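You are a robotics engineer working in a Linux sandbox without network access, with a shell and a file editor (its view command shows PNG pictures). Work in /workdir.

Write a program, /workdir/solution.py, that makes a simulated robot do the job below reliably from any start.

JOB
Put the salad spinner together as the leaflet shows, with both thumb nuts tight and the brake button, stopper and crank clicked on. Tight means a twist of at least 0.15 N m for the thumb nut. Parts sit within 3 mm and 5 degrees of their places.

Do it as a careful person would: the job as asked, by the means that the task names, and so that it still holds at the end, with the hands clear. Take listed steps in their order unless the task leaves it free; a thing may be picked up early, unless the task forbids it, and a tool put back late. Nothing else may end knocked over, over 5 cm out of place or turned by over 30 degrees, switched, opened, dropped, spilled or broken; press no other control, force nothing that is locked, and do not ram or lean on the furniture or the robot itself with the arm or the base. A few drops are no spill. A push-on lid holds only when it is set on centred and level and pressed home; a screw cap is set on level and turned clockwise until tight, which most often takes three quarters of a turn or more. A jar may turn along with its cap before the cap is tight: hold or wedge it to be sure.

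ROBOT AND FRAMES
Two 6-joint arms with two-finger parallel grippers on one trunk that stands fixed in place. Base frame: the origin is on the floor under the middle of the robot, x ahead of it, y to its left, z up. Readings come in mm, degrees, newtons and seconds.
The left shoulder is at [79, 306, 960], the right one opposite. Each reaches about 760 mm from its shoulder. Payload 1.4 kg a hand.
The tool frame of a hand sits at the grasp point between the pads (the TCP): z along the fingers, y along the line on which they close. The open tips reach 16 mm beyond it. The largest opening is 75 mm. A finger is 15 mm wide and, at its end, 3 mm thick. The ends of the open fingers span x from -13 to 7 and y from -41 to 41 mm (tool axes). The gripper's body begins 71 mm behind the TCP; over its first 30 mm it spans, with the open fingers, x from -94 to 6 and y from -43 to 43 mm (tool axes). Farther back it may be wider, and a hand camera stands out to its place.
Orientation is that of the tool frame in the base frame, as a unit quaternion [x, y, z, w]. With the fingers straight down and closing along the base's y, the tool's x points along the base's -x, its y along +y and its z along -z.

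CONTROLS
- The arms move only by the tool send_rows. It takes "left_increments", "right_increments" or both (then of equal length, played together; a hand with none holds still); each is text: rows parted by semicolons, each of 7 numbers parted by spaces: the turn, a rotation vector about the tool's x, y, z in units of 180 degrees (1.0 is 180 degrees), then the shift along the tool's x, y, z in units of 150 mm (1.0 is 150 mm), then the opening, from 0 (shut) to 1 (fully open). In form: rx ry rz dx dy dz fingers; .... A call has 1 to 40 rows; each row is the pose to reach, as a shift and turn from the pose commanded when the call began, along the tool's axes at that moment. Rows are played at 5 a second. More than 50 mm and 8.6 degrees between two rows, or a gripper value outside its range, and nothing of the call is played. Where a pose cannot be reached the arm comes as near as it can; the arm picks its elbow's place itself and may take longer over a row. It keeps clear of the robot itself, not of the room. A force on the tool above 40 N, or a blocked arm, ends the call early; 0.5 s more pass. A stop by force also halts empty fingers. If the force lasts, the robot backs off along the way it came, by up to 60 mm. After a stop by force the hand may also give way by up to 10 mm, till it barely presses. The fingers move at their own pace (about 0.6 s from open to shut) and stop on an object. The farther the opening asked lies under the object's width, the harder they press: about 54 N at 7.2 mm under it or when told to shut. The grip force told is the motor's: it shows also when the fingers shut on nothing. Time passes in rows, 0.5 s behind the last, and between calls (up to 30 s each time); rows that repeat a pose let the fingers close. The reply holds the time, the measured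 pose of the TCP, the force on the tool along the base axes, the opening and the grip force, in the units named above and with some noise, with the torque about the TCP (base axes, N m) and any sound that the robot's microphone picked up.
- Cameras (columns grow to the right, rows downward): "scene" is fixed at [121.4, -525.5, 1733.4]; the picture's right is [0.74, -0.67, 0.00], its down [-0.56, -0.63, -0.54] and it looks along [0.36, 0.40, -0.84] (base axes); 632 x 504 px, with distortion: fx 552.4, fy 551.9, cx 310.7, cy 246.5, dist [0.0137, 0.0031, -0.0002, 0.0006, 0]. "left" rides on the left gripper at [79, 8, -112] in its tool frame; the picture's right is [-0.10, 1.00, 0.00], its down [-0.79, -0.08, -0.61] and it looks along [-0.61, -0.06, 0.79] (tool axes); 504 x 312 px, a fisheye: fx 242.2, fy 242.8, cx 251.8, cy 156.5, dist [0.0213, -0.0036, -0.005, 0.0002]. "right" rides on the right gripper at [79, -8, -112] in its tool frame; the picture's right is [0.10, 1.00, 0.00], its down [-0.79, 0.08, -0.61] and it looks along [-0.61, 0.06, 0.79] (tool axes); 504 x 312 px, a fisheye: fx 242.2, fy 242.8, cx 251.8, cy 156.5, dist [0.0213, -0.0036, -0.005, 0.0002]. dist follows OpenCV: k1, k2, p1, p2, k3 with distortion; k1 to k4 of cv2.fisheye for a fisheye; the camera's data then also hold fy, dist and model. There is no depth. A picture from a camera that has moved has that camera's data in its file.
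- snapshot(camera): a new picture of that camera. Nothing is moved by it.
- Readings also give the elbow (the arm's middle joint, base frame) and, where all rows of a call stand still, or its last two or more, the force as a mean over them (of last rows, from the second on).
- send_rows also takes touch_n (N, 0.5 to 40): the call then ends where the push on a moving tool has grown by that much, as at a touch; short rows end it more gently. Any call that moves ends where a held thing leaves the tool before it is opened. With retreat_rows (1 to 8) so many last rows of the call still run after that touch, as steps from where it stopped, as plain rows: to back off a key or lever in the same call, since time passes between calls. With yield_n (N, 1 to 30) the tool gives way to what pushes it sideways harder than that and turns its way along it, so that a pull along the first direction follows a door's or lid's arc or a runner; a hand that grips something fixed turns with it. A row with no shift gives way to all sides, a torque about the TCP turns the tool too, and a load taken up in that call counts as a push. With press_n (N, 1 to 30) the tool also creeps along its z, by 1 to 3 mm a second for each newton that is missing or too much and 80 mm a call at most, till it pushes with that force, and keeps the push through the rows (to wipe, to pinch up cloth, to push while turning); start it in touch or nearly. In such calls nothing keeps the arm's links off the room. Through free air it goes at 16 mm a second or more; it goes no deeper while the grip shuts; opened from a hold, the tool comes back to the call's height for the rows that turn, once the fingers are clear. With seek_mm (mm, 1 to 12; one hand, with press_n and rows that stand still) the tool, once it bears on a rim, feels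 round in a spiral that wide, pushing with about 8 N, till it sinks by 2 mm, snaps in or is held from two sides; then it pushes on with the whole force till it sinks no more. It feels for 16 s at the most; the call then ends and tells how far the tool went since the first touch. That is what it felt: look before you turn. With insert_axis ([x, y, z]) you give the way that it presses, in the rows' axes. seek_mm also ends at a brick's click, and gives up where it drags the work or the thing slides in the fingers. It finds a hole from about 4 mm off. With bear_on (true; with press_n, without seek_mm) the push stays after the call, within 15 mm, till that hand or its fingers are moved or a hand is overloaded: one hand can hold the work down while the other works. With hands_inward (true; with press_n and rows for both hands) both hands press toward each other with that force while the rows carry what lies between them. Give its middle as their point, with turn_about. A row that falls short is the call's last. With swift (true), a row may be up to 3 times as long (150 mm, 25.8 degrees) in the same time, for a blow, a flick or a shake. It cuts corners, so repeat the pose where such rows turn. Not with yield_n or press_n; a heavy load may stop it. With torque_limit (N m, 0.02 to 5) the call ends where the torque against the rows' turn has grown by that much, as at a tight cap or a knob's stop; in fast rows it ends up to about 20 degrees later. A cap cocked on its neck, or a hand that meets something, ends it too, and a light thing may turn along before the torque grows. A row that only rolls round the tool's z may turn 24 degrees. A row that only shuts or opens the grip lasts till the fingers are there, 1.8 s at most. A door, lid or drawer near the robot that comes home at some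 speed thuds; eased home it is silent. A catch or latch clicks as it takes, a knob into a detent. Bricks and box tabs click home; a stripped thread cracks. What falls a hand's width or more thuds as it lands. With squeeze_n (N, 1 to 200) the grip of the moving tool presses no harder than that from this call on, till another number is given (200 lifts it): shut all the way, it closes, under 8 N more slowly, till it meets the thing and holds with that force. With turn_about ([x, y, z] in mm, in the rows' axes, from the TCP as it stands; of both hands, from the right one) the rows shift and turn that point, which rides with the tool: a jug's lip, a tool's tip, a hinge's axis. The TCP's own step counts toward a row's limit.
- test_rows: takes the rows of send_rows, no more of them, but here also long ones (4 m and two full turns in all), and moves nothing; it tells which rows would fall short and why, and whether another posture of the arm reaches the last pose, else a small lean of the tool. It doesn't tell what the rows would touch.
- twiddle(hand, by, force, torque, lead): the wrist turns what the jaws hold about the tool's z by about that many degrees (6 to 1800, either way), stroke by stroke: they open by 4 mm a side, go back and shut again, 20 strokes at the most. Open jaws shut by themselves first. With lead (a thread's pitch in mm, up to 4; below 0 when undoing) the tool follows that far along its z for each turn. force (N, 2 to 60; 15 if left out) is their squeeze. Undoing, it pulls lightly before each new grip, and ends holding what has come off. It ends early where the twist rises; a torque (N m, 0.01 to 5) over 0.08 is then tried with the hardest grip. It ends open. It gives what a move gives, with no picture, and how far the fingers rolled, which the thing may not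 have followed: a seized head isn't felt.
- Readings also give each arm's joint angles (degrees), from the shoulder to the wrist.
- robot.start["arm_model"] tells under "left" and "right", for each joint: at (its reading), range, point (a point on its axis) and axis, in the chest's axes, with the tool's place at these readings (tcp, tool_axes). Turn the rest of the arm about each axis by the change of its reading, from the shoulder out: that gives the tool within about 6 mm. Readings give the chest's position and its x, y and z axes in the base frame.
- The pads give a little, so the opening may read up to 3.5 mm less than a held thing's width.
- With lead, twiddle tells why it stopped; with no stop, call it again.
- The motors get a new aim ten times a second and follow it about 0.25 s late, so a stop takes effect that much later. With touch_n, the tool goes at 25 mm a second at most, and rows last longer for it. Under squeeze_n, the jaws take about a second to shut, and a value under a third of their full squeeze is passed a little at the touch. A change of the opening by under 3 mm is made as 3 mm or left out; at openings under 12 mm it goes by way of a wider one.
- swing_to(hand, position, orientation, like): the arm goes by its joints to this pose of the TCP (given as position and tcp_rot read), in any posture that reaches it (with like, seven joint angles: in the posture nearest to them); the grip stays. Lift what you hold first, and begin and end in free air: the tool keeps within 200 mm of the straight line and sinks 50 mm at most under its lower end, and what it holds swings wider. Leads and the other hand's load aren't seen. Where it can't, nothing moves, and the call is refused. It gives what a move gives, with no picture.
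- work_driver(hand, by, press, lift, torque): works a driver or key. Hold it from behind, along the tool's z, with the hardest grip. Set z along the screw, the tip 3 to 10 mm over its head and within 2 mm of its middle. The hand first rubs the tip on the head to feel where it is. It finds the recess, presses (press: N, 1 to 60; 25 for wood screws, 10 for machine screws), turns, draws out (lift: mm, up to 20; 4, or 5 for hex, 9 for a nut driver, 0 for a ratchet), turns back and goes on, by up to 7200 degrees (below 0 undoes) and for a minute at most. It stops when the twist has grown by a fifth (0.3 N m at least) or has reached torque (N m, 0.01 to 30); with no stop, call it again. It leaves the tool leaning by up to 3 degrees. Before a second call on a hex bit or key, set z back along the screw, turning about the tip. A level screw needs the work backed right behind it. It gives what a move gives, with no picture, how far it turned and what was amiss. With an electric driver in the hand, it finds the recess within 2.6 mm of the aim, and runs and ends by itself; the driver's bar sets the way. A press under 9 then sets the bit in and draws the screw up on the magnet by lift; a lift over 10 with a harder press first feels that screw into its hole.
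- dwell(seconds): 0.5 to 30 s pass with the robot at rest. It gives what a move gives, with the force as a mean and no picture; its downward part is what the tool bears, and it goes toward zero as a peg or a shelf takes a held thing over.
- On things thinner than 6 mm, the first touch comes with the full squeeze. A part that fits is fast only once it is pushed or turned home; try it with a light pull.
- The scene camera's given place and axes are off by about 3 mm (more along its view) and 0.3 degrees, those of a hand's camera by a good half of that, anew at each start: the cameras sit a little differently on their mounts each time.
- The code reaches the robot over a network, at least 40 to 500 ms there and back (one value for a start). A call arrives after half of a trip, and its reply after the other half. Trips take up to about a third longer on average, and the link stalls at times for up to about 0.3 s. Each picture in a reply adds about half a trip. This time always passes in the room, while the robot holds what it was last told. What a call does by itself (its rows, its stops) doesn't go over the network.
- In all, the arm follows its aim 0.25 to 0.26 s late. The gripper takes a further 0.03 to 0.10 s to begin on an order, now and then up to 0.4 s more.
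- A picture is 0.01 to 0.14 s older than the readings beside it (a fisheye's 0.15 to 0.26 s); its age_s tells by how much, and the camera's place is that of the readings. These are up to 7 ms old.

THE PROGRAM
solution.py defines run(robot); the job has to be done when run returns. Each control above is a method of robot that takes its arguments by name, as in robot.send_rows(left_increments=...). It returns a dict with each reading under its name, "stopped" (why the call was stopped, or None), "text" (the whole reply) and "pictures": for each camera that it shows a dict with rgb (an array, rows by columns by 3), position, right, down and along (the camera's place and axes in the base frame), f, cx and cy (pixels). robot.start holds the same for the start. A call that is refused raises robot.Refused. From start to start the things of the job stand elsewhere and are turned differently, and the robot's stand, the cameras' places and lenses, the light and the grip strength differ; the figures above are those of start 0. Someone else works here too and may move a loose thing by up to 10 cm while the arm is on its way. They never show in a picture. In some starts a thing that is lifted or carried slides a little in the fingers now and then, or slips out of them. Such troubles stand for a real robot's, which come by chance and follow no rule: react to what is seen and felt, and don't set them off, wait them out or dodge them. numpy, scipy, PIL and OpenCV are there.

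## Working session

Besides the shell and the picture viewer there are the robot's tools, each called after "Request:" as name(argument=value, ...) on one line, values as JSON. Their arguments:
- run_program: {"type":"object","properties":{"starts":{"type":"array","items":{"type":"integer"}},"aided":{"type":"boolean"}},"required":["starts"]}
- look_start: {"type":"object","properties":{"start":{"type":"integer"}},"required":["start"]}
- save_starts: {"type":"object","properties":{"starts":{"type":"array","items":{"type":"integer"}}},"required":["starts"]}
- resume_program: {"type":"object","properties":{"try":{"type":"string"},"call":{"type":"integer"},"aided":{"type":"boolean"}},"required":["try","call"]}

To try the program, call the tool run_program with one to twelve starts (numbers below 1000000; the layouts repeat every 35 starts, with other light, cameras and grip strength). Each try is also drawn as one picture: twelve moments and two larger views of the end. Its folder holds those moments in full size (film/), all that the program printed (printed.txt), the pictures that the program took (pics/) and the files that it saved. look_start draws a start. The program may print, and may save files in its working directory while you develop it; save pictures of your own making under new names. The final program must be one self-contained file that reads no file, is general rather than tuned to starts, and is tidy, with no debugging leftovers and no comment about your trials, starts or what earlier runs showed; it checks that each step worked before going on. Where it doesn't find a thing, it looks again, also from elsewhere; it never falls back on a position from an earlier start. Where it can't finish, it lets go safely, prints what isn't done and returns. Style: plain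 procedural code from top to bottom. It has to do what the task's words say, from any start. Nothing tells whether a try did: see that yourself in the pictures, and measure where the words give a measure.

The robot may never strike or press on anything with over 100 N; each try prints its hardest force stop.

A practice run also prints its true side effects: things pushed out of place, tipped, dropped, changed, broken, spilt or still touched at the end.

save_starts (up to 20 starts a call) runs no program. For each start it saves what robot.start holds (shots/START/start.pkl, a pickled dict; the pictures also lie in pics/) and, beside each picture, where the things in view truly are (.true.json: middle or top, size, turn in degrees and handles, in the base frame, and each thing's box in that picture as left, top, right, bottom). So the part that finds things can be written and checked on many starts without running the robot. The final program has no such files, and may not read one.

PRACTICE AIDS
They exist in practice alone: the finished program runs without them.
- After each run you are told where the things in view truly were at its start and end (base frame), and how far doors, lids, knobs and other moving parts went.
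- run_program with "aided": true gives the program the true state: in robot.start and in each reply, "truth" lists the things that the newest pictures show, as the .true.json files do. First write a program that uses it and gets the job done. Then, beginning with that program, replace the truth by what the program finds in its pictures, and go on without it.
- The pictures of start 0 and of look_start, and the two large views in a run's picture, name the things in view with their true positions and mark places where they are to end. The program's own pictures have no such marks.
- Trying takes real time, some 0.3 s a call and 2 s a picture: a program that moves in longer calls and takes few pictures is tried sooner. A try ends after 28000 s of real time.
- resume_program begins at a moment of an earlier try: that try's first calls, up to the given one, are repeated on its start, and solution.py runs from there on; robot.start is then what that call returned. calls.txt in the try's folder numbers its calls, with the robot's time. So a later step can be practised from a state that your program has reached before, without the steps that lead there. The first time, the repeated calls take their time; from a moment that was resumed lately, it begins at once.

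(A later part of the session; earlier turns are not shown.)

```bash
cd /workdir/dev; ls; wc -l k.py c.py s.py f.py p.py m.py v.py g.py h.py j1.py j2.py dbg.py r1.py r3.py top.py; cat mk.sh; cat fin.sh; cat r3.py; cat dbg.py; cat r1.py
```

```text
allviews.pkl
ba.pkl
bench.py
c.py
dbg.py
drops.py
dry.py
e60.py
e71.py
e72.py
e73.py
e74.py
ed.py
ev.py
f.py
f_old.py
fin.sh
g.py
h.py
j1.py
j2.py
k.py
kin0.py
last.py
lay.py
layouts.pkl
lib.py
lidviews.pkl
m.py
m0.py
mk.sh
mont.py
old1
old2
old3
old4
old5
old6
ov.py
p.py
pc.py
pics.py
r1.py
r2.py
r3.py
rec.py
rep.py
res.py
s.py
sa.sh
sm.py
sm2.py
sol.py
spring.pkl
st.py
survey.pkl
t1.py
t10.py
t11.py
t12.py
t13.py
t14.py
t15.py
t16.py
t17.py
t18.py
t19.py
t2.py
t20.py
t21.py
t22.py
t23.py
t24.py
t25.py
t26.py
t27.py
t28.py
t29.py
t3.py
t30.py
t31.py
t32.py
t33.py
t34.py
t35.py
t36.py
t4.py
t40.py
t41.py
t42.py
t43.py
t44.py
t45.py
t46.py
t47.py
t48.py
t49.py
t5.py
t50.py
t51.py
t52.py
t53.py
t54.py
t55.py
t56.py
t57.py
t6.py
t60.py
t61.py
t62.py
t63.py
t64.py
t65.py
t66.py
t7.py
t70.py
t71.py
t72.py
t73.py
t74.py
t75.py
t76.py
t8.py
t9.py
top.py
v.py
v17.pkl
x.py
x2.py
x3.py
   133 k.py
    32 c.py
   127 s.py
   119 f.py
   139 p.py
   197 m.py
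   242 v.py
    89 g.py
   296 h.py
   227 j1.py
   418 j2.py
    83 dbg.py
    15 r1.py
    56 r3.py
     6 top.py
  2179 total
#!/bin/bash
# usage: mk.sh files... ; concatenates dev sources into solution.py
cd /workdir/dev; cat k.py c.py s.py f.py p.py m.py v.py g.py h.py j*.py dbg.py "$@" > ../solution.py; python3 -m py_compile ../solution.py
#!/bin/bash
# builds the final, debug-free solution.py
cd /workdir/dev; cat top.py k.py c.py s.py f.py p.py m.py v.py g.py h.py j*.py | grep -v '#D$' > ../solution.py; python3 -m py_compile ../solution.py; wc ../solution.py
def mine(robot, name):
    robot.snapshot(camera='scene')
    known = [T[:3, 3] for other, T in THINGS.items() if other != name and 'nut' in other]
    C = [t for t in TRUTH[0] if t['name'] == TRUE_NAMES.get(name, 'thumb nut') and 'centre' in t]
    t = next((t for t in C if 'nut' not in name or all(math.dist(t['centre'][:2], p[:2]) > 20 for p in known)), None)
    return t and (t['centre'], 'tilt', t['tilt'])

def flip(robot, name):
    global fallen
    for _ in range(3):
        locate(robot, name)
        real = fallen; fallen = lambda T: True
        a, b = benches(name, 110, THINGS[name]), benches(name, 0, THINGS[name])
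        try: plan = plan_carry(name, np.concatenate([a[0], b[0]]), np.r_[a[1], b[1] + 60 + 20 * b[0][:, 1, 1]])
        finally: fallen = real
        pick(robot, name, plan); set_down(robot, plan['hand'], plan['goal']); THINGS[name] = upright(plan['goal'], TRAY)
        if fallen(plan['goal']): return

def drop(robot, name, rng):
    locate(robot, name)
    plan = plan_carry(name, THINGS['lid'] @ SEATS[name]["poses"]); hand = plan["hand"]; arm = ARMS[hand]
    pick(robot, name, plan)
    origin = arm["held"]["origin"]; T = aim(hand)
    for _ in range(40):
        P = nudged(shifted(aim(hand), UP * rng.uniform(0, 30)), np.r_[0, 0, 0, rot('z', rng.uniform(0, 360))[:, 0] * rng.uniform(45, 65)])
        if joints_for(hand, P) is not None and clearance(P, 75) > 15: T = P; break
    move(robot, hand, T)
    rows = lambda o, n: "; ".join(["0 0 0 0 0 0 %g" % o] * n)
    robot.send_rows(**{hand + "_increments": rows(0, 2)}, squeeze_n=1)
    arm["reply"] = robot.send_rows(**{hand + "_increments": rows(1, 12)}, squeeze_n=200)
    arm.update(held=None, opening=1.0); THINGS[name] = origin

def run(robot):
    robot = Rec(robot); report = []
    try:
        ARMS.update({hand: new_arm(robot.start, hand) for hand in ARM_BASE})
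        rng = np.random.default_rng(int(abs(robot.start['left_position'][0]) * 10))
        for text, *step in job_steps()[:8]:
            if not persist(robot, *step): raise Trouble(text)
        robot.mark('parts')
        for name in ['cover'] + list(rng.permutation(['crank', 'first nut', 'button', 'stopper', 'spring'])[:4]):
            name = str(name)
            try:
                flip(robot, name) if name == 'cover' else drop(robot, name, rng)
            except (Trouble, robot.Refused) as trouble:
                print('setup trouble', name, trouble); persist(robot, clear_hands); continue
            a = mine(robot, name); print('DROP', name, a); n = len(OUT)
            if a and a[2] < 10 and rng.uniform() < 0.5: continue
            ok = persist(robot, stand_up, name)
            b = mine(robot, name); print('STOOD', name, ok, b)
            report.append('%s %s>%s %s t%d' % (name, a and a[2], b and b[2], 'ok' if ok else 'NO', sum('trouble:' in l for l in OUT[n:])))
            if not ok: persist(robot, clear_hands)
        print('end', report)
    except Exception as e:
        print(traceback.format_exc()[-1500:]); print('FAILED',repr(e))
    finish(robot)
import pickle, time, copy, traceback, base64, zlib
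np.set_printoptions(precision=2, suppress=True, linewidth=200, legacy='1.25')
class Rec:
    """development wrapper: logs every call"""
    def __init__(s,robot):
        s.r=robot; s.Refused=robot.Refused; s.start=robot.start; s.log=[dict(name='start',args={},reply=robot.start)]; s.truth={}; s.take(robot.start)
    def take(s,rep):
        if rep.get('pictures') and 'truth' in rep: TRUTH[0]=rep['truth']
        for t in rep.get('truth',[]):
            n=t['name']
            if n=='thumb nut':
                old=[k for k in ('nutA','nutB') if k in s.truth]
                d=[np.linalg.norm(np.array(s.truth[k]['centre'])-t['centre']) for k in old]
                n=old[int(np.argmin(d))] if old and (len(old)==2 or min(d)<30) else ('nutA','nutB')[len(old)]
            s.truth[n]=t
    def __getattr__(s,n):
        f=getattr(s.r,n)
        def g(**k):
            rep=f(**k); s.log.append(dict(name=n,args=k,reply=rep))
            if n=='snapshot' and k['camera']=='scene': rep['pictures']={'x':0}
            elif n=='snapshot': s.log[-1]['pre']=copy.deepcopy(dict(THINGS=THINGS,ASSEMBLY=ASSEMBLY,held=ARMS[k['camera']]['held'],stack=[x.name for x in traceback.extract_stack()[-6:-2]]))
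            s.take(rep); CALL[0]=len(s.log)-1+s.log[0].get('first',0)
            if rep.get('stopped') or rep.get('heard'): print('  !!',rep.get('stopped'),rep.get('heard'))
            return rep
        return g
    def note(s,**k): s.log[-1].setdefault('note',{}).update(k)
    def mark(s,tag):
        s.note(state=copy.deepcopy({k:globals()[k] for k in STATE_NAMES}),tag=tag,truth=copy.deepcopy(s.truth)); print('==',tag,'call',len(s.log)-1+s.log[0].get('first',0),'t',max((a['reply'] or {}).get('time',0) for a in ARMS.values()))
    def save(s):
        if not getattr(builtins,'REPLAY',False): pickle.dump(s.log,open('log.pkl','wb'))
STATE_NAMES=['ARMS','THINGS','GROUND','ASSEMBLY','DONE','CLICKED','TRIED','JOINED']; DONE={}; TRUTH=[[]]
DEBUG=[]
def robot_debug(view,name,quality):
    if DEBUG: DEBUG[0](view,name,quality)
TRUE_NAMES={'bowl':'spinner bowl','basket':'spinner basket','lid':'spinner lid','pinion':'yellow pinion','idler gear':'blue idler gear','drive gear':'white drive gear','cover':'gear cover','spring':'brake spring','crank':'crank wheel','button':'brake button','stopper':'rinse stopper','left tray':'first spinner tray','right tray':'second spinner tray'}
CENTRES={'bowl':(0,-6.3,0),'lid':(0,-6.3,-11),'cover':(27,0,0)}
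def versus(robot,names=None):
    out=[]
    for n,T in THINGS.items():
        if names and n not in names: continue
        c=apply(T,CENTRES.get(n,(0,0,0)))
        C=[robot.truth[k] for k in ([TRUE_NAMES[n]] if n in TRUE_NAMES else ['nutA','nutB']) if k in robot.truth]
        if not C: out.append(n+' ?'); continue
        t=min(C,key=lambda t:np.linalg.norm(np.array(t['centre'])-c))
        out.append('%s %s%s'%(n,(c-np.r_[t['centre'][:2],t['foot_top_z'][0]]).round(1),' y%.1f'%wrap(bearing(T[:3,0])-t.get('yaw',0)) if PARTS[n]['marker'] or 'tray' in n else ''))
    print('vs truth:','; '.join(out))
import builtins,sys
OUT=[]; CALL=[0]
def print(*a,**k):
    OUT.append('%4d '%CALL[0]+' '.join(str(x) for x in a).replace('array','').replace("'",''))
    if getattr(builtins,'ECHO',False): builtins.print(*a)
def finish(robot):
    robot.save()
    if not getattr(builtins,'REPLAY',False): open('out.txt','w').write('\n'.join(OUT)+'\n')
    builtins.print(OUT[-1][-400:])

def resume(robot):
    robot=Rec(robot); S=pickle.loads(zlib.decompress(base64.b64decode(STATE)))
    for k in STATE_NAMES: globals()[k].clear(); (globals()[k].extend if k=='ASSEMBLY' else globals()[k].update)(S.get(k,{}))
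    if 'basket' not in THINGS and 'cover' in THINGS: PARTS['bowl'].update(FILLED_BOWL)
    robot.log[0]['first']=S['FIRST']; robot.truth=S['TRUTH']; robot.take(robot.start)
    return robot
def tell(robot,*names):
    for n in names:
        t=robot.truth.get(TRUE_NAMES.get(n,n))
        if t: print('  true',n,t['centre'],'yaw',t.get('yaw'),'tilt',t.get('tilt'),t['foot_top_z'])

def true_of(name,near=None):
    C=[t for t in TRUTH[0] if t['name']==TRUE_NAMES.get(name,'thumb nut') and 'centre' in t]
    if not C: return None
    t=C[0] if near is None else min(C,key=lambda t:np.linalg.norm(np.array(t['centre'])-near))
    R=rot('z',t.get('yaw') or 0); c=np.array(CENTRES.get(name,(0,0,0)),float)
    return pose(np.r_[t['centre'][:2],t['centre'][2]-HALF[name]],R)@pose(-c),t
HALF={'bowl':50.5,'basket':47.5,'lid':14,'pinion':5,'idler gear':5,'drive gear':16,'cover':9,'spring':13,'first nut':14,'second nut':14,'crank':17.5,'button':10.5,'stopper':10}
def error(name,T):
    r=true_of(name,T[:3,3])
    if r is None: return ''
    return 'E[%.1f %.1f %.1f y%.0f t%.0f]'%(*(T-r[0])[:3,3],wrap(bearing(T[:3,0])-bearing(r[0][:3,0])) if PARTS[name]['marker'] or name in('pinion','basket') else 0,r[1].get('tilt') or 0)
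def relative(name):
    b=true_of(SEATS[name]['base']); r=b and true_of(name,apply(b[0],SEATS[name]['poses'][0][:3,3]))
    if not r: return ''
    D=inverse(b[0])@r[0]
    return 'R[%.1f %.1f %.1f y%.0f t%.0f]'%(*(D[:3,3]-SEATS[name]['poses'][0][:3,3]),bearing(D[:3,0]),r[1].get('tilt') or 0)
def run(robot):
    robot = resume(robot) if 'STATE' in globals() else Rec(robot)
    try:
        if 'STATE' not in globals(): ARMS.update({hand: new_arm(robot.start, hand) for hand in ARM_BASE})
        for k,(text,*step) in enumerate(job_steps()):
            if k<DONE.get('n',0): continue
            if not persist(robot,*step): persist(robot,clear_hands); raise Trouble(text)
            if k==1: versus(robot)
            DONE['n']=k+1; robot.mark(text.split('the ')[1]+'T'*text.startswith('tight'))
            if text==globals().get('LAST'): break
        persist(robot,clear_hands)
        print('all done; troubles:',[l[:70] for l in OUT if 'trouble:' in l][:5])
    except Exception as e:
        print(traceback.format_exc()[-1500:]); print('FAILED',repr(e))
    finish(robot)
```

```bash
cd /workdir/dev; cat j2.py
```

```text
# ---------------------------------------------------------------- putting it together

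def seat(base, point, entry, turns=range(0, 360, 15), forces=(0, 2, 4), top=None, slack=3.5):
    """A part's place on its base. The two meet at the height entry over it; forces work the part down from there.

    Within slack of its place it counts as in. A part that has to click is pushed at the height top over its origin.
    """
    return {"base": base, "poses": np.array([pose(point, rot("z", turn)) for turn in turns]), "entry": entry,
            "forces": forces, "top": top, "slack": slack}


TRIED, CLICKED = set(), set()
HEXAGON = range(0, 360, 60)
SEATS = {
    "basket": seat("bowl", (0, 0, 10), 14, HEXAGON),
    "lid": seat("bowl", (0, 0, 94.3), 14, [0]),
    "pinion": seat("lid", (0, 0, 0), 10.5, HEXAGON),
    "idler gear": seat("lid", IDLER + (0,), 10),
    "drive gear": seat("lid", DRIVE + (0,), 10, HEXAGON),
    "cover": seat("lid", (0, 0, 0), 27, [0]),
    "first nut": seat("lid", STUDS[0] + (11,), 5, forces=(0, 2, 3), slack=2.5),
    "second nut": seat("lid", STUDS[1] + (11,), 5, forces=(0, 2, 3), slack=2.5),
    "spring": seat("lid", WELL + (2,), 16, forces=(0, 1), slack=8.0),
    "button": seat("lid", WELL + (9,), 10, top=21),
    "stopper": seat("lid", PORT + (1,), 7, top=20),
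    "crank": seat("lid", DRIVE + (21.5,), 10.5, HEXAGON, top=15),
}


def site_costs(sites):
    """How awkward the whole job is with the bowl at each of these poses, or turned a little from it."""
    total = np.zeros(len(sites))
    for name, place in SEATS.items():
        if name not in LARGE:
            total += np.maximum(0, 155 - np.linalg.norm((sites - THINGS[name])[:, :2, 3], axis=1)) / 2.5
        poses = place["poses"][::max(1, len(place["poses"]) // 8)]
        poses = poses if place["base"] == "bowl" else SEATS["lid"]["poses"] @ poses
        slips = np.array([pose(axes=rot("z", turn)) for turn in ((-9, 9) if len(poses) == 1 else (0,))])
        goals = (sites[:, None] @ slips)[:, :, None] @ poses
        costs = [carry_costs(hand, name, grip_options(hand, name), goals).min((2, 3), initial=80.0) for hand in ARMS]
        total += np.min(costs, 0).max(1) * (2 if "nut" in name else 1)
    return total


def free_sites():
    """Poses for the bowl on bare table, clear of the parts and no nearer to the table's edge than they are."""
    here, points = THINGS["bowl"][:3, 3], GRID[::4, ::4].reshape(-1, 3)
    others = {name: middle_of(name, T) for name, T in THINGS.items() if name != "bowl"}
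    points = [point for point in points if ground_at("room", point) > 82 and GROUND["front"] <= point[0] < here[0] + 30 and abs(point[1] - here[1]) < 130
              and all(math.dist(point[:2], other[:2]) > 108 + PARTS[name]["radius"] for name, other in others.items())]
    points = sorted(points, key=lambda point: max(math.dist(point[:2], base[:2]) for base in ARM_BASE.values()))[:14]
    return np.array([pose(np.r_[point[:2], here[2]], rot("z", turn)) for point in points + [here] for turn in range(0, 360, 15)])


def place_bowl(robot):
    """Stands the bowl where both hands can work on it, unless it is well placed as it is."""
    for _ in range(3):
        locate(robot, "bowl")
        sites = free_sites()
        costs = site_costs(np.concatenate([[THINGS["bowl"]], sites]))
        print('sites',len(sites),'now %.0f best %.0f'%(costs[0],costs.min()),THINGS['bowl'][:2,3].round(),round(bearing(THINGS['bowl'][:3,0])))  #D
        if costs[0] < costs.min() + 15:
            return
        plan = plan_carry("bowl", sites, costs[1:] - costs.min())
        if costs[0] < costs.min() + plan["cost"] + 8:
            return
        print('  to',plan['goal'][:2,3].round(),round(bearing(plan['goal'][:3,0])))  #D
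        hand = plan["hand"]
        pick(robot, "bowl", plan)
        held = ARMS[hand]["held"]
        way = bowl_way(hand, held["origin"], plan["goal"], plan["hold"])
        if way is None:
            raise Trouble("the bowl can't be taken to its place")
        play(robot, hand, leading(hand, paced(hand, way, 16.0)))
        held["origin"] = plan["goal"]
        see_held(look(robot, hand))
        set_down(robot, hand, plan["goal"])


def note_base(view, base, place):
    """Notes where a base is, most exactly at a place on it. Returns whether it showed."""
    seen = sight(view, base)
    print('  base',base,seen and ('q%.2f'%seen['quality'],difference(seen['pose'],THINGS[base]).round(1),error(base,seen['pose'])))  #D
    if seen:
        note_place(base, upright(seen["pose"] @ place) @ inverse(place))
    return seen is not None


def hover(robot, hand, base, place, height):
    """Holds the part so high over its place on the base and looks at both. Returns whether the base showed."""
    for _ in range(3):
        goal = THINGS[base] @ place
        T = raised(hand, shifted(goal @ inverse(in_hand(hand)), UP * height), 0)
        (move if apart(T, aim(hand)) < 20 else go)(robot, hand, T)
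        view = look(robot, hand)
        see_held(view)
        if ARMS[hand]["held"]["name"] == "lid" or not note_base(view, base, place):
            return False
        if apart(THINGS[base] @ place, goal) < 8:
            return True
    raise Trouble("the %s doesn't stay in its place" % base)


def greatest_push(hand, T):
    """How hard the hand can push down at T before its soft joints give too far."""
    q = straight(hand, T, T)[0]
    give = difference(forward(hand, pushing(hand, q, 1.0)), forward(hand, q))
    return min(27.0, 104 / np.linalg.norm(give[:3]), 17.3 / np.linalg.norm(give[3:]))


def click_home(robot, hand, goal):
    """Pushes ever harder till the part clicks."""
    most = greatest_push(hand, goal @ inverse(in_hand(hand)))
    for force in list(np.arange(8, most - 1, 4)) + [most]:
        if "snap" not in ARMS[hand]["heard"]:
            press(robot, hand, goal, force)
    press(robot, hand, goal, 0, count=3)


def push_home(robot, name):
    """Pushes a part that stands in its place with the shut fingers. Returns whether it clicked."""
    point, options = apply(THINGS[name], UP * SEATS[name]["top"]), []
    for hand in ARMS:
        for heading in bearing(point - ARM_BASE[hand]) + np.arange(-60, 61, 15):
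            for tilt in (-6, 0, 6, 12, 18, 24, 30):
                T = grip_pose(point, hand_axes(heading, tilt))
                if joints_for(hand, T) is not None:
                    cost = reach_cost(hand, name, T) + crowding(hand, shifted(T, UP * 8), 0, ()) + (tilt / 16) ** 2
                    options.append((cost - greatest_push(hand, T), hand, inverse(THINGS[name]) @ T))
    if not options:
        raise Trouble("the %s is out of reach" % name)
    _, hand, hold = min(options, key=lambda option: option[0])
    ARMS[hand].update(opening=0.0, heard="")
    go(robot, hand, shifted(THINGS[name] @ hold, UP * 30))
    if not note_base(look(robot, hand), "lid", inverse(THINGS["lid"]) @ THINGS[name]):
        raise Trouble("the lid doesn't show")
    print('  push',name,hand,'most %.0f'%greatest_push(hand,THINGS[name]@hold))  #D
    lower(robot, hand, THINGS[name] @ hold, 3.0)
    click_home(robot, hand, THINGS[name] @ hold)
    lift(robot, hand, 45)
    return "snap" in ARMS[hand]["heard"]


# Shifts along and across the hand's heading, to try where a part sticks; and turns, to find a hexagon's fit.
SHIFTS = [(0, 0), (0, 0), (2.5, 0), (-2.5, 0), (0, 2.2), (0, -2.2), (5, 0), (-5, 0), (3, 2.5), (-3, -2.5), (3, -2.5), (-3, 2.5)]
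TURNS = [(0, 0, turn) for turn in (0, 15, -15, 30)]


def insert(robot, hand, name, place):
    """Puts the held part in its place, trying a little differently each time it sticks. Returns the place that it took."""
    spec = SEATS[name]
    base, entry = spec["base"], spec["entry"]
    tries = [shift + (0,) for shift in SHIFTS]
    if name == "pinion":
        tries = TURNS + tries[2:6] + TURNS[1:]
    for count, (along, across, turn) in enumerate(tries):
        tried, high = place @ pose(axes=rot("z", turn)), max(headroom(name), entry + 30)
        if count % 4 == 0 and not hover(robot, hand, base, tried, high) and (count or name != "lid"):
            locate(robot, base, other_hand(hand))
            hover(robot, hand, base, tried, high)
        hover(robot, hand, base, tried, entry + 14)
        goal = shifted(THINGS[base] @ tried, rot("z", bearing(aim(hand)[:3, 1]) - 90) @ (along, across, 0))
        lower(robot, hand, shifted(goal, UP * entry), 4.5)
        height = push_down(robot, hand, goal, spec["forces"])
        if name == "lid":
            rub(robot, hand, goal, 4.0, 6.0 * (height > 3))
            height = push_down(robot, hand, goal, spec["forces"][1:])
        elif spec["top"] and height > 5:
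            rub(robot, hand, goal, 1.5 + count % 2 * 1.5, 0)
            height = push_down(robot, hand, goal, spec["forces"][1:])
        print('  insert',name,'try',along,across,turn,'height %.1f'%height)  #D
        # Fingertips that reach below a part touch down first, and leave it the last bit to slide.
        overhang = np.clip(1 - apply(inverse(in_hand(hand)), FINGERTIPS)[:, 2].min(), 0, 3)
        if -6 < height < spec["slack"] + overhang:
            if spec["top"]:
                click_home(robot, hand, goal)
            return tried
        if name == "spring" and abs(height - 15) < 6:
            # It stands on the well's rim, whose height tells how far it is from the camera.
            line = in_hand(hand)[:3, 3] - MOUNT[hand][:3, 3]
            ARMS[hand]["held"]["place"] = shifted(in_hand(hand), line * (15 - height) / (aim(hand)[2, :3] @ line))
        relax(robot, hand)
        lift(robot, hand, entry + 14 - height, 6.0)
    raise Trouble("the %s won't go into its place" % name)


def shows_in_place(robot, name):
    """Whether a part that was put in is seen in its place, from one side or another."""
    base = SEATS[name]["base"]
    for turn, tilt in ((0, 5), (45, 15), (-45, 15)):
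        point = middle_of(name, THINGS[name])
        hand = "left" if point[1] > 0 else "right"
        ARMS[hand]["opening"] = 1.0
        go(robot, hand, viewpoint(hand, point, turn, tilt, 220 if name in LARGE else 180, ASSEMBLY))
        view = look(robot, hand)
        if base == "lid" and not note_base(view, base, inverse(THINGS[base]) @ THINGS[name]):
            locate(robot, base)
            continue
        seen = sighting(view, name, THINGS[name], 3, (6, 4, 3, 2, 2))
        miss = difference(seen["pose"], THINGS[name])
        print('  check',name,hand,'q%.2f'%seen['quality'],miss.round(1),relative(name))  #D
        off, askew = np.linalg.norm(miss[:3]), np.linalg.norm(miss[3:5])
        if seen["quality"] > 0.38 and off < (9 if base == "bowl" else 5) and askew < 2.5 and abs(miss[5]) < 5:
            return True
    return False


def stand_up(robot, name):
    """Turns a part upright if it has fallen over, by as much at a time as the wrist allows."""
    falls = PARTS[name]["falls"]
    for _ in range(5):
        examine(robot, name)
        if not fallen(THINGS[name]):
            return
        lying = min(falls, key=lambda tilt: abs(tilt - tilt_of(THINGS[name])))
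        choices = [(*benches(name, tilt, THINGS[name]), 15 * k) for k, tilt in enumerate(falls[lying])]
        # Where the hand can't tip it as it lies, it is first laid down turned so that it can be tipped toward the robot.
        goals, costs = benches(name, lying, THINGS[name])
        choices.append((goals, costs, 60 - 20 * goals[:, 1, 1]))
        plan = plan_carry(name, np.concatenate([choice[0] for choice in choices]), np.concatenate([cost + more for _, cost, more in choices]))
        print('  stand up',name,'from',lying,'to %.0f'%tilt_of(plan['goal']),plan['goal'][:3,3].round())  #D
        pick(robot, name, plan)
        set_down(robot, plan["hand"], plan["goal"])
        THINGS[name] = plan["goal"]
    raise Trouble("the %s won't stand upright" % name)


def put_in(robot, name):
    """Fetches a part and puts it in its place."""
    base, poses = SEATS[name]["base"], SEATS[name]["poses"]
    bowl_open = base == "bowl" and ("lid" not in THINGS or apart(THINGS["lid"], THINGS["bowl"]) > 150)
    if bowl_open:
        locate(robot, "bowl")
    locate(robot, name)
    if name in SIDE_GRIPS and (name in TRIED or fallen(THINGS[name])):
        stand_up(robot, name)
    TRIED.add(name)
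    plan = plan_carry(name, THINGS[base] @ poses)
    hand, place = plan["hand"], inverse(THINGS[base]) @ plan["goal"]
    if name == "lid" and bowl_open:
        # The held lid hides the bowl, so the empty hand looks at it from where it will hold the lid.
        ARMS[hand]["opening"] = 1.0
        go(robot, hand, shifted(plan["goal"] @ plan["hold"], UP * 30))
        if not note_base(look(robot, hand), "bowl", np.eye(4)):
            locate(robot, "bowl", hand)
    pick(robot, name, plan)
    ARMS[hand]["heard"] = ""
    place = insert(robot, hand, name, place)
    if "snap" in ARMS[hand]["heard"]:
        CLICKED.add(name)
    release(robot, hand)
    THINGS[name] = THINGS[base] @ place
    ASSEMBLY.append(name)


def join_lid(*names):
    for name in names:
        JOINED[name] = [moved(piece, inverse(THINGS["lid"]) @ THINGS[name]) for piece in PARTS[name]["solids"]]


def fit_part(robot, name):
    """Puts a part in its place and makes sure that it is there: by its click, else by looking."""
    if name not in ASSEMBLY:
        put_in(robot, name)
    if SEATS[name]["top"] and (name in CLICKED or push_home(robot, name)):
        join_lid(name)
    elif not shows_in_place(robot, name):
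        ASSEMBLY.remove(name)
        raise Trouble("the %s doesn't show in its place" % name)
    elif SEATS[name]["top"]:
        raise Trouble("the %s didn't click" % name)
    elif name == "basket":
        PARTS["bowl"].update(FILLED_BOWL)
        ASSEMBLY.remove(name)
        del THINGS[name]
    elif name == "lid":
        locate(robot, name)
    elif name == "cover":
        join_lid("drive gear", "cover")


def plan_stroke(hand, point):
    """The longest clockwise stroke about an upright axis: its worth, the hand's tilt, and its headings."""
    best, headings = (-math.inf, 0, []), bearing(point - ARM_BASE[hand]) + np.arange(90, -91, -5)
    for tilt in (2, 10, 18, 26, 34):
        poses = np.array([grip_pose(point, hand_axes(heading, tilt)) for heading in headings])
        labels, count = ndimage.label((strain(hand, poses) < 7) & np.isfinite(strain(hand, shifted(poses, UP * 16))))
        for label in range(1, count + 1):
            best = max(best, (5 * np.sum(labels == label) - 2.5 * tilt, tilt, list(headings[labels == label])))
    return best


def twist(hand):
    return ARMS[hand]["reply"][hand + "_ft_torque"][2]


def turn_nut(robot, hand, point, tilt, headings):
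    """One stroke, pushing down so that the bowl stays put. Returns how far it turned, and whether the nut is tight."""
    arm = ARMS[hand]
    way = [straight(hand, T, T)[0] - arm["sag"] for T in (grip_pose(point, hand_axes(heading, tilt)) for heading in headings)]
    rows, done, firm = leading(hand, way), 0, 0
    while done < len(way) - 1:
        ahead = min(len(way) - 1, done + (1 if firm else 5))
        part = rows[done + 1:ahead + 1]
        play(robot, hand, [pushing(hand, q, 20 if firm else 12) for q in part + part[-1:] * 2])
        done = ahead
        print('    turn',5*done,'M',arm['reply'][hand+'_ft_torque'],'F',arm['reply'][hand+'_force'],'lag %.1f'%(read_joints(hand)-arm['command'])[5])  #D
        firm = firm + 1 if twist(hand) > 0.17 else 0
        if (firm > 1 and twist(hand) > 0.3) or (firm > 4 and twist(hand) > 0.26):
            return 5 * done, True
    return 5 * done, False


def tighten(robot, name):
    """Screws a nut down, stroke by stroke."""
    stud = SEATS[name]["poses"][0][:3, 3] * (1, 1, 0)
    tips = stud + UP * 24.5
    hand = max(ARMS, key=lambda hand: plan_stroke(hand, apply(THINGS["lid"], tips))[0] + 10 * (hand == "right"))
    arm, turned = ARMS[hand], 0.0
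    arm["opening"] = 38 / 75
    while turned < 3200:
        point = apply(THINGS["lid"], tips)
        _, tilt, headings = plan_stroke(hand, point)
        if len(headings) < 5:
            raise Trouble("the %s is out of reach" % name)
        first = hand_axes(headings[0], tilt)
        if turned == 0:
            T = grip_pose(point, first)
            go(robot, hand, raised(hand, T, T[2, 3] + 30))
        else:
            back = [hand_axes(heading, tilt) for heading in headings[::-2] if heading > last] + [first]
            back = [grip_pose(point + UP * 3, axes) for axes in back]
            play(robot, hand, leading(hand, [straight(hand, T, T)[0] - arm["sag"] for T in back]))
        note_base(look(robot, hand), "lid", pose(stud))
        if math.dist(apply(THINGS["lid"], tips), point) > 10:
            raise Trouble("the lid isn't where it was")
        print('  stroke',hand,'tilt',tilt,5*len(headings)-5,relative(name))  #D
        point = apply(THINGS["lid"], tips)
        T = grip_pose(point, first)
        if turned == 0:
            move(robot, hand, T, 8.0)
        arrive(robot, hand, straight(hand, T, T)[0], 2.0)
        set_fingers(robot, hand, 0, 4)
        if abs(finger_gap(hand) - 24) > 4:
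            raise Trouble("the %s isn't on its stud" % name)
        angle, tight = turn_nut(robot, hand, point, tilt, headings)
        turned, last = turned + angle, headings[0] - angle
        relax(robot, hand)
        set_fingers(robot, hand, 38, 3)
        if tight:
            print('  tight after',turned)  #D
            THINGS[name] = THINGS["lid"] @ pose(stud + UP * 4.8)
            join_lid(name)
            lift(robot, hand, 50)
            return locate(robot, "lid", hand)
    raise Trouble("the %s doesn't get tight" % name)


# ---------------------------------------------------------------- the job

def recover(robot):
    """After a trouble: frees the hands, and puts down what they still hold."""
    for hand, arm in ARMS.items():
        if np.linalg.norm((aim(hand) - rest_pose(hand))[:3, 3]) < 40 and not arm["stopped"] and not arm["held"]:
            continue
        relax(robot, hand)
        if arm["held"] and not in_grip(hand):
            THINGS[arm["held"]["name"]] = upright(held_pose(hand), PARTS[arm["held"]["name"]]["levels"][0])
            arm["held"] = None
        if not arm["held"]:
            set_fingers(robot, hand, max(finger_gap(hand) + 12, 30))
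        lift(robot, hand, min(45.0, CRUISE + 10 - aim(hand)[2, 3]))
        if arm["stopped"]:
            swing(robot, hand, arm["command"])
        if arm["held"]:
            set_down(robot, hand, free_spot(hand))


def persist(robot, action, *arguments):
    """Does a step, starting it afresh after a trouble. Returns whether it got done."""
    for attempt in range(8):
        try:
            if attempt:
                recover(robot)
                if "front" in GROUND and action is not clear_hands:
                    locate(robot, "lid" if "lid" in ASSEMBLY else "bowl")
            action(robot, *arguments)
            return True
        except (Trouble, robot.Refused) as trouble:
            print("trouble: %s" % trouble)
    return False


def clear_hands(robot):
    recover(robot)
    for hand in ARMS:
        park(robot, hand)


def job_steps():
    steps = [("survey the table", survey), ("find the parts", find_parts), ("place the bowl", place_bowl)]
    for name in SEATS:
        steps.append(("fit the " + name, fit_part, name))
        if "nut" in name:
            steps.append(("tighten the " + name, tighten, name))
    return steps


def run(robot):
    ARMS.update({hand: new_arm(robot.start, hand) for hand in ARM_BASE})
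    steps = job_steps()
    while steps and persist(robot, *steps[0][1:]):
        steps.pop(0)
    if not persist(robot, clear_hands):
        steps.append(("take the hands away",))
    print("not done: " + ", ".join(step[0] for step in steps) if steps else "the salad spinner is put together")
```

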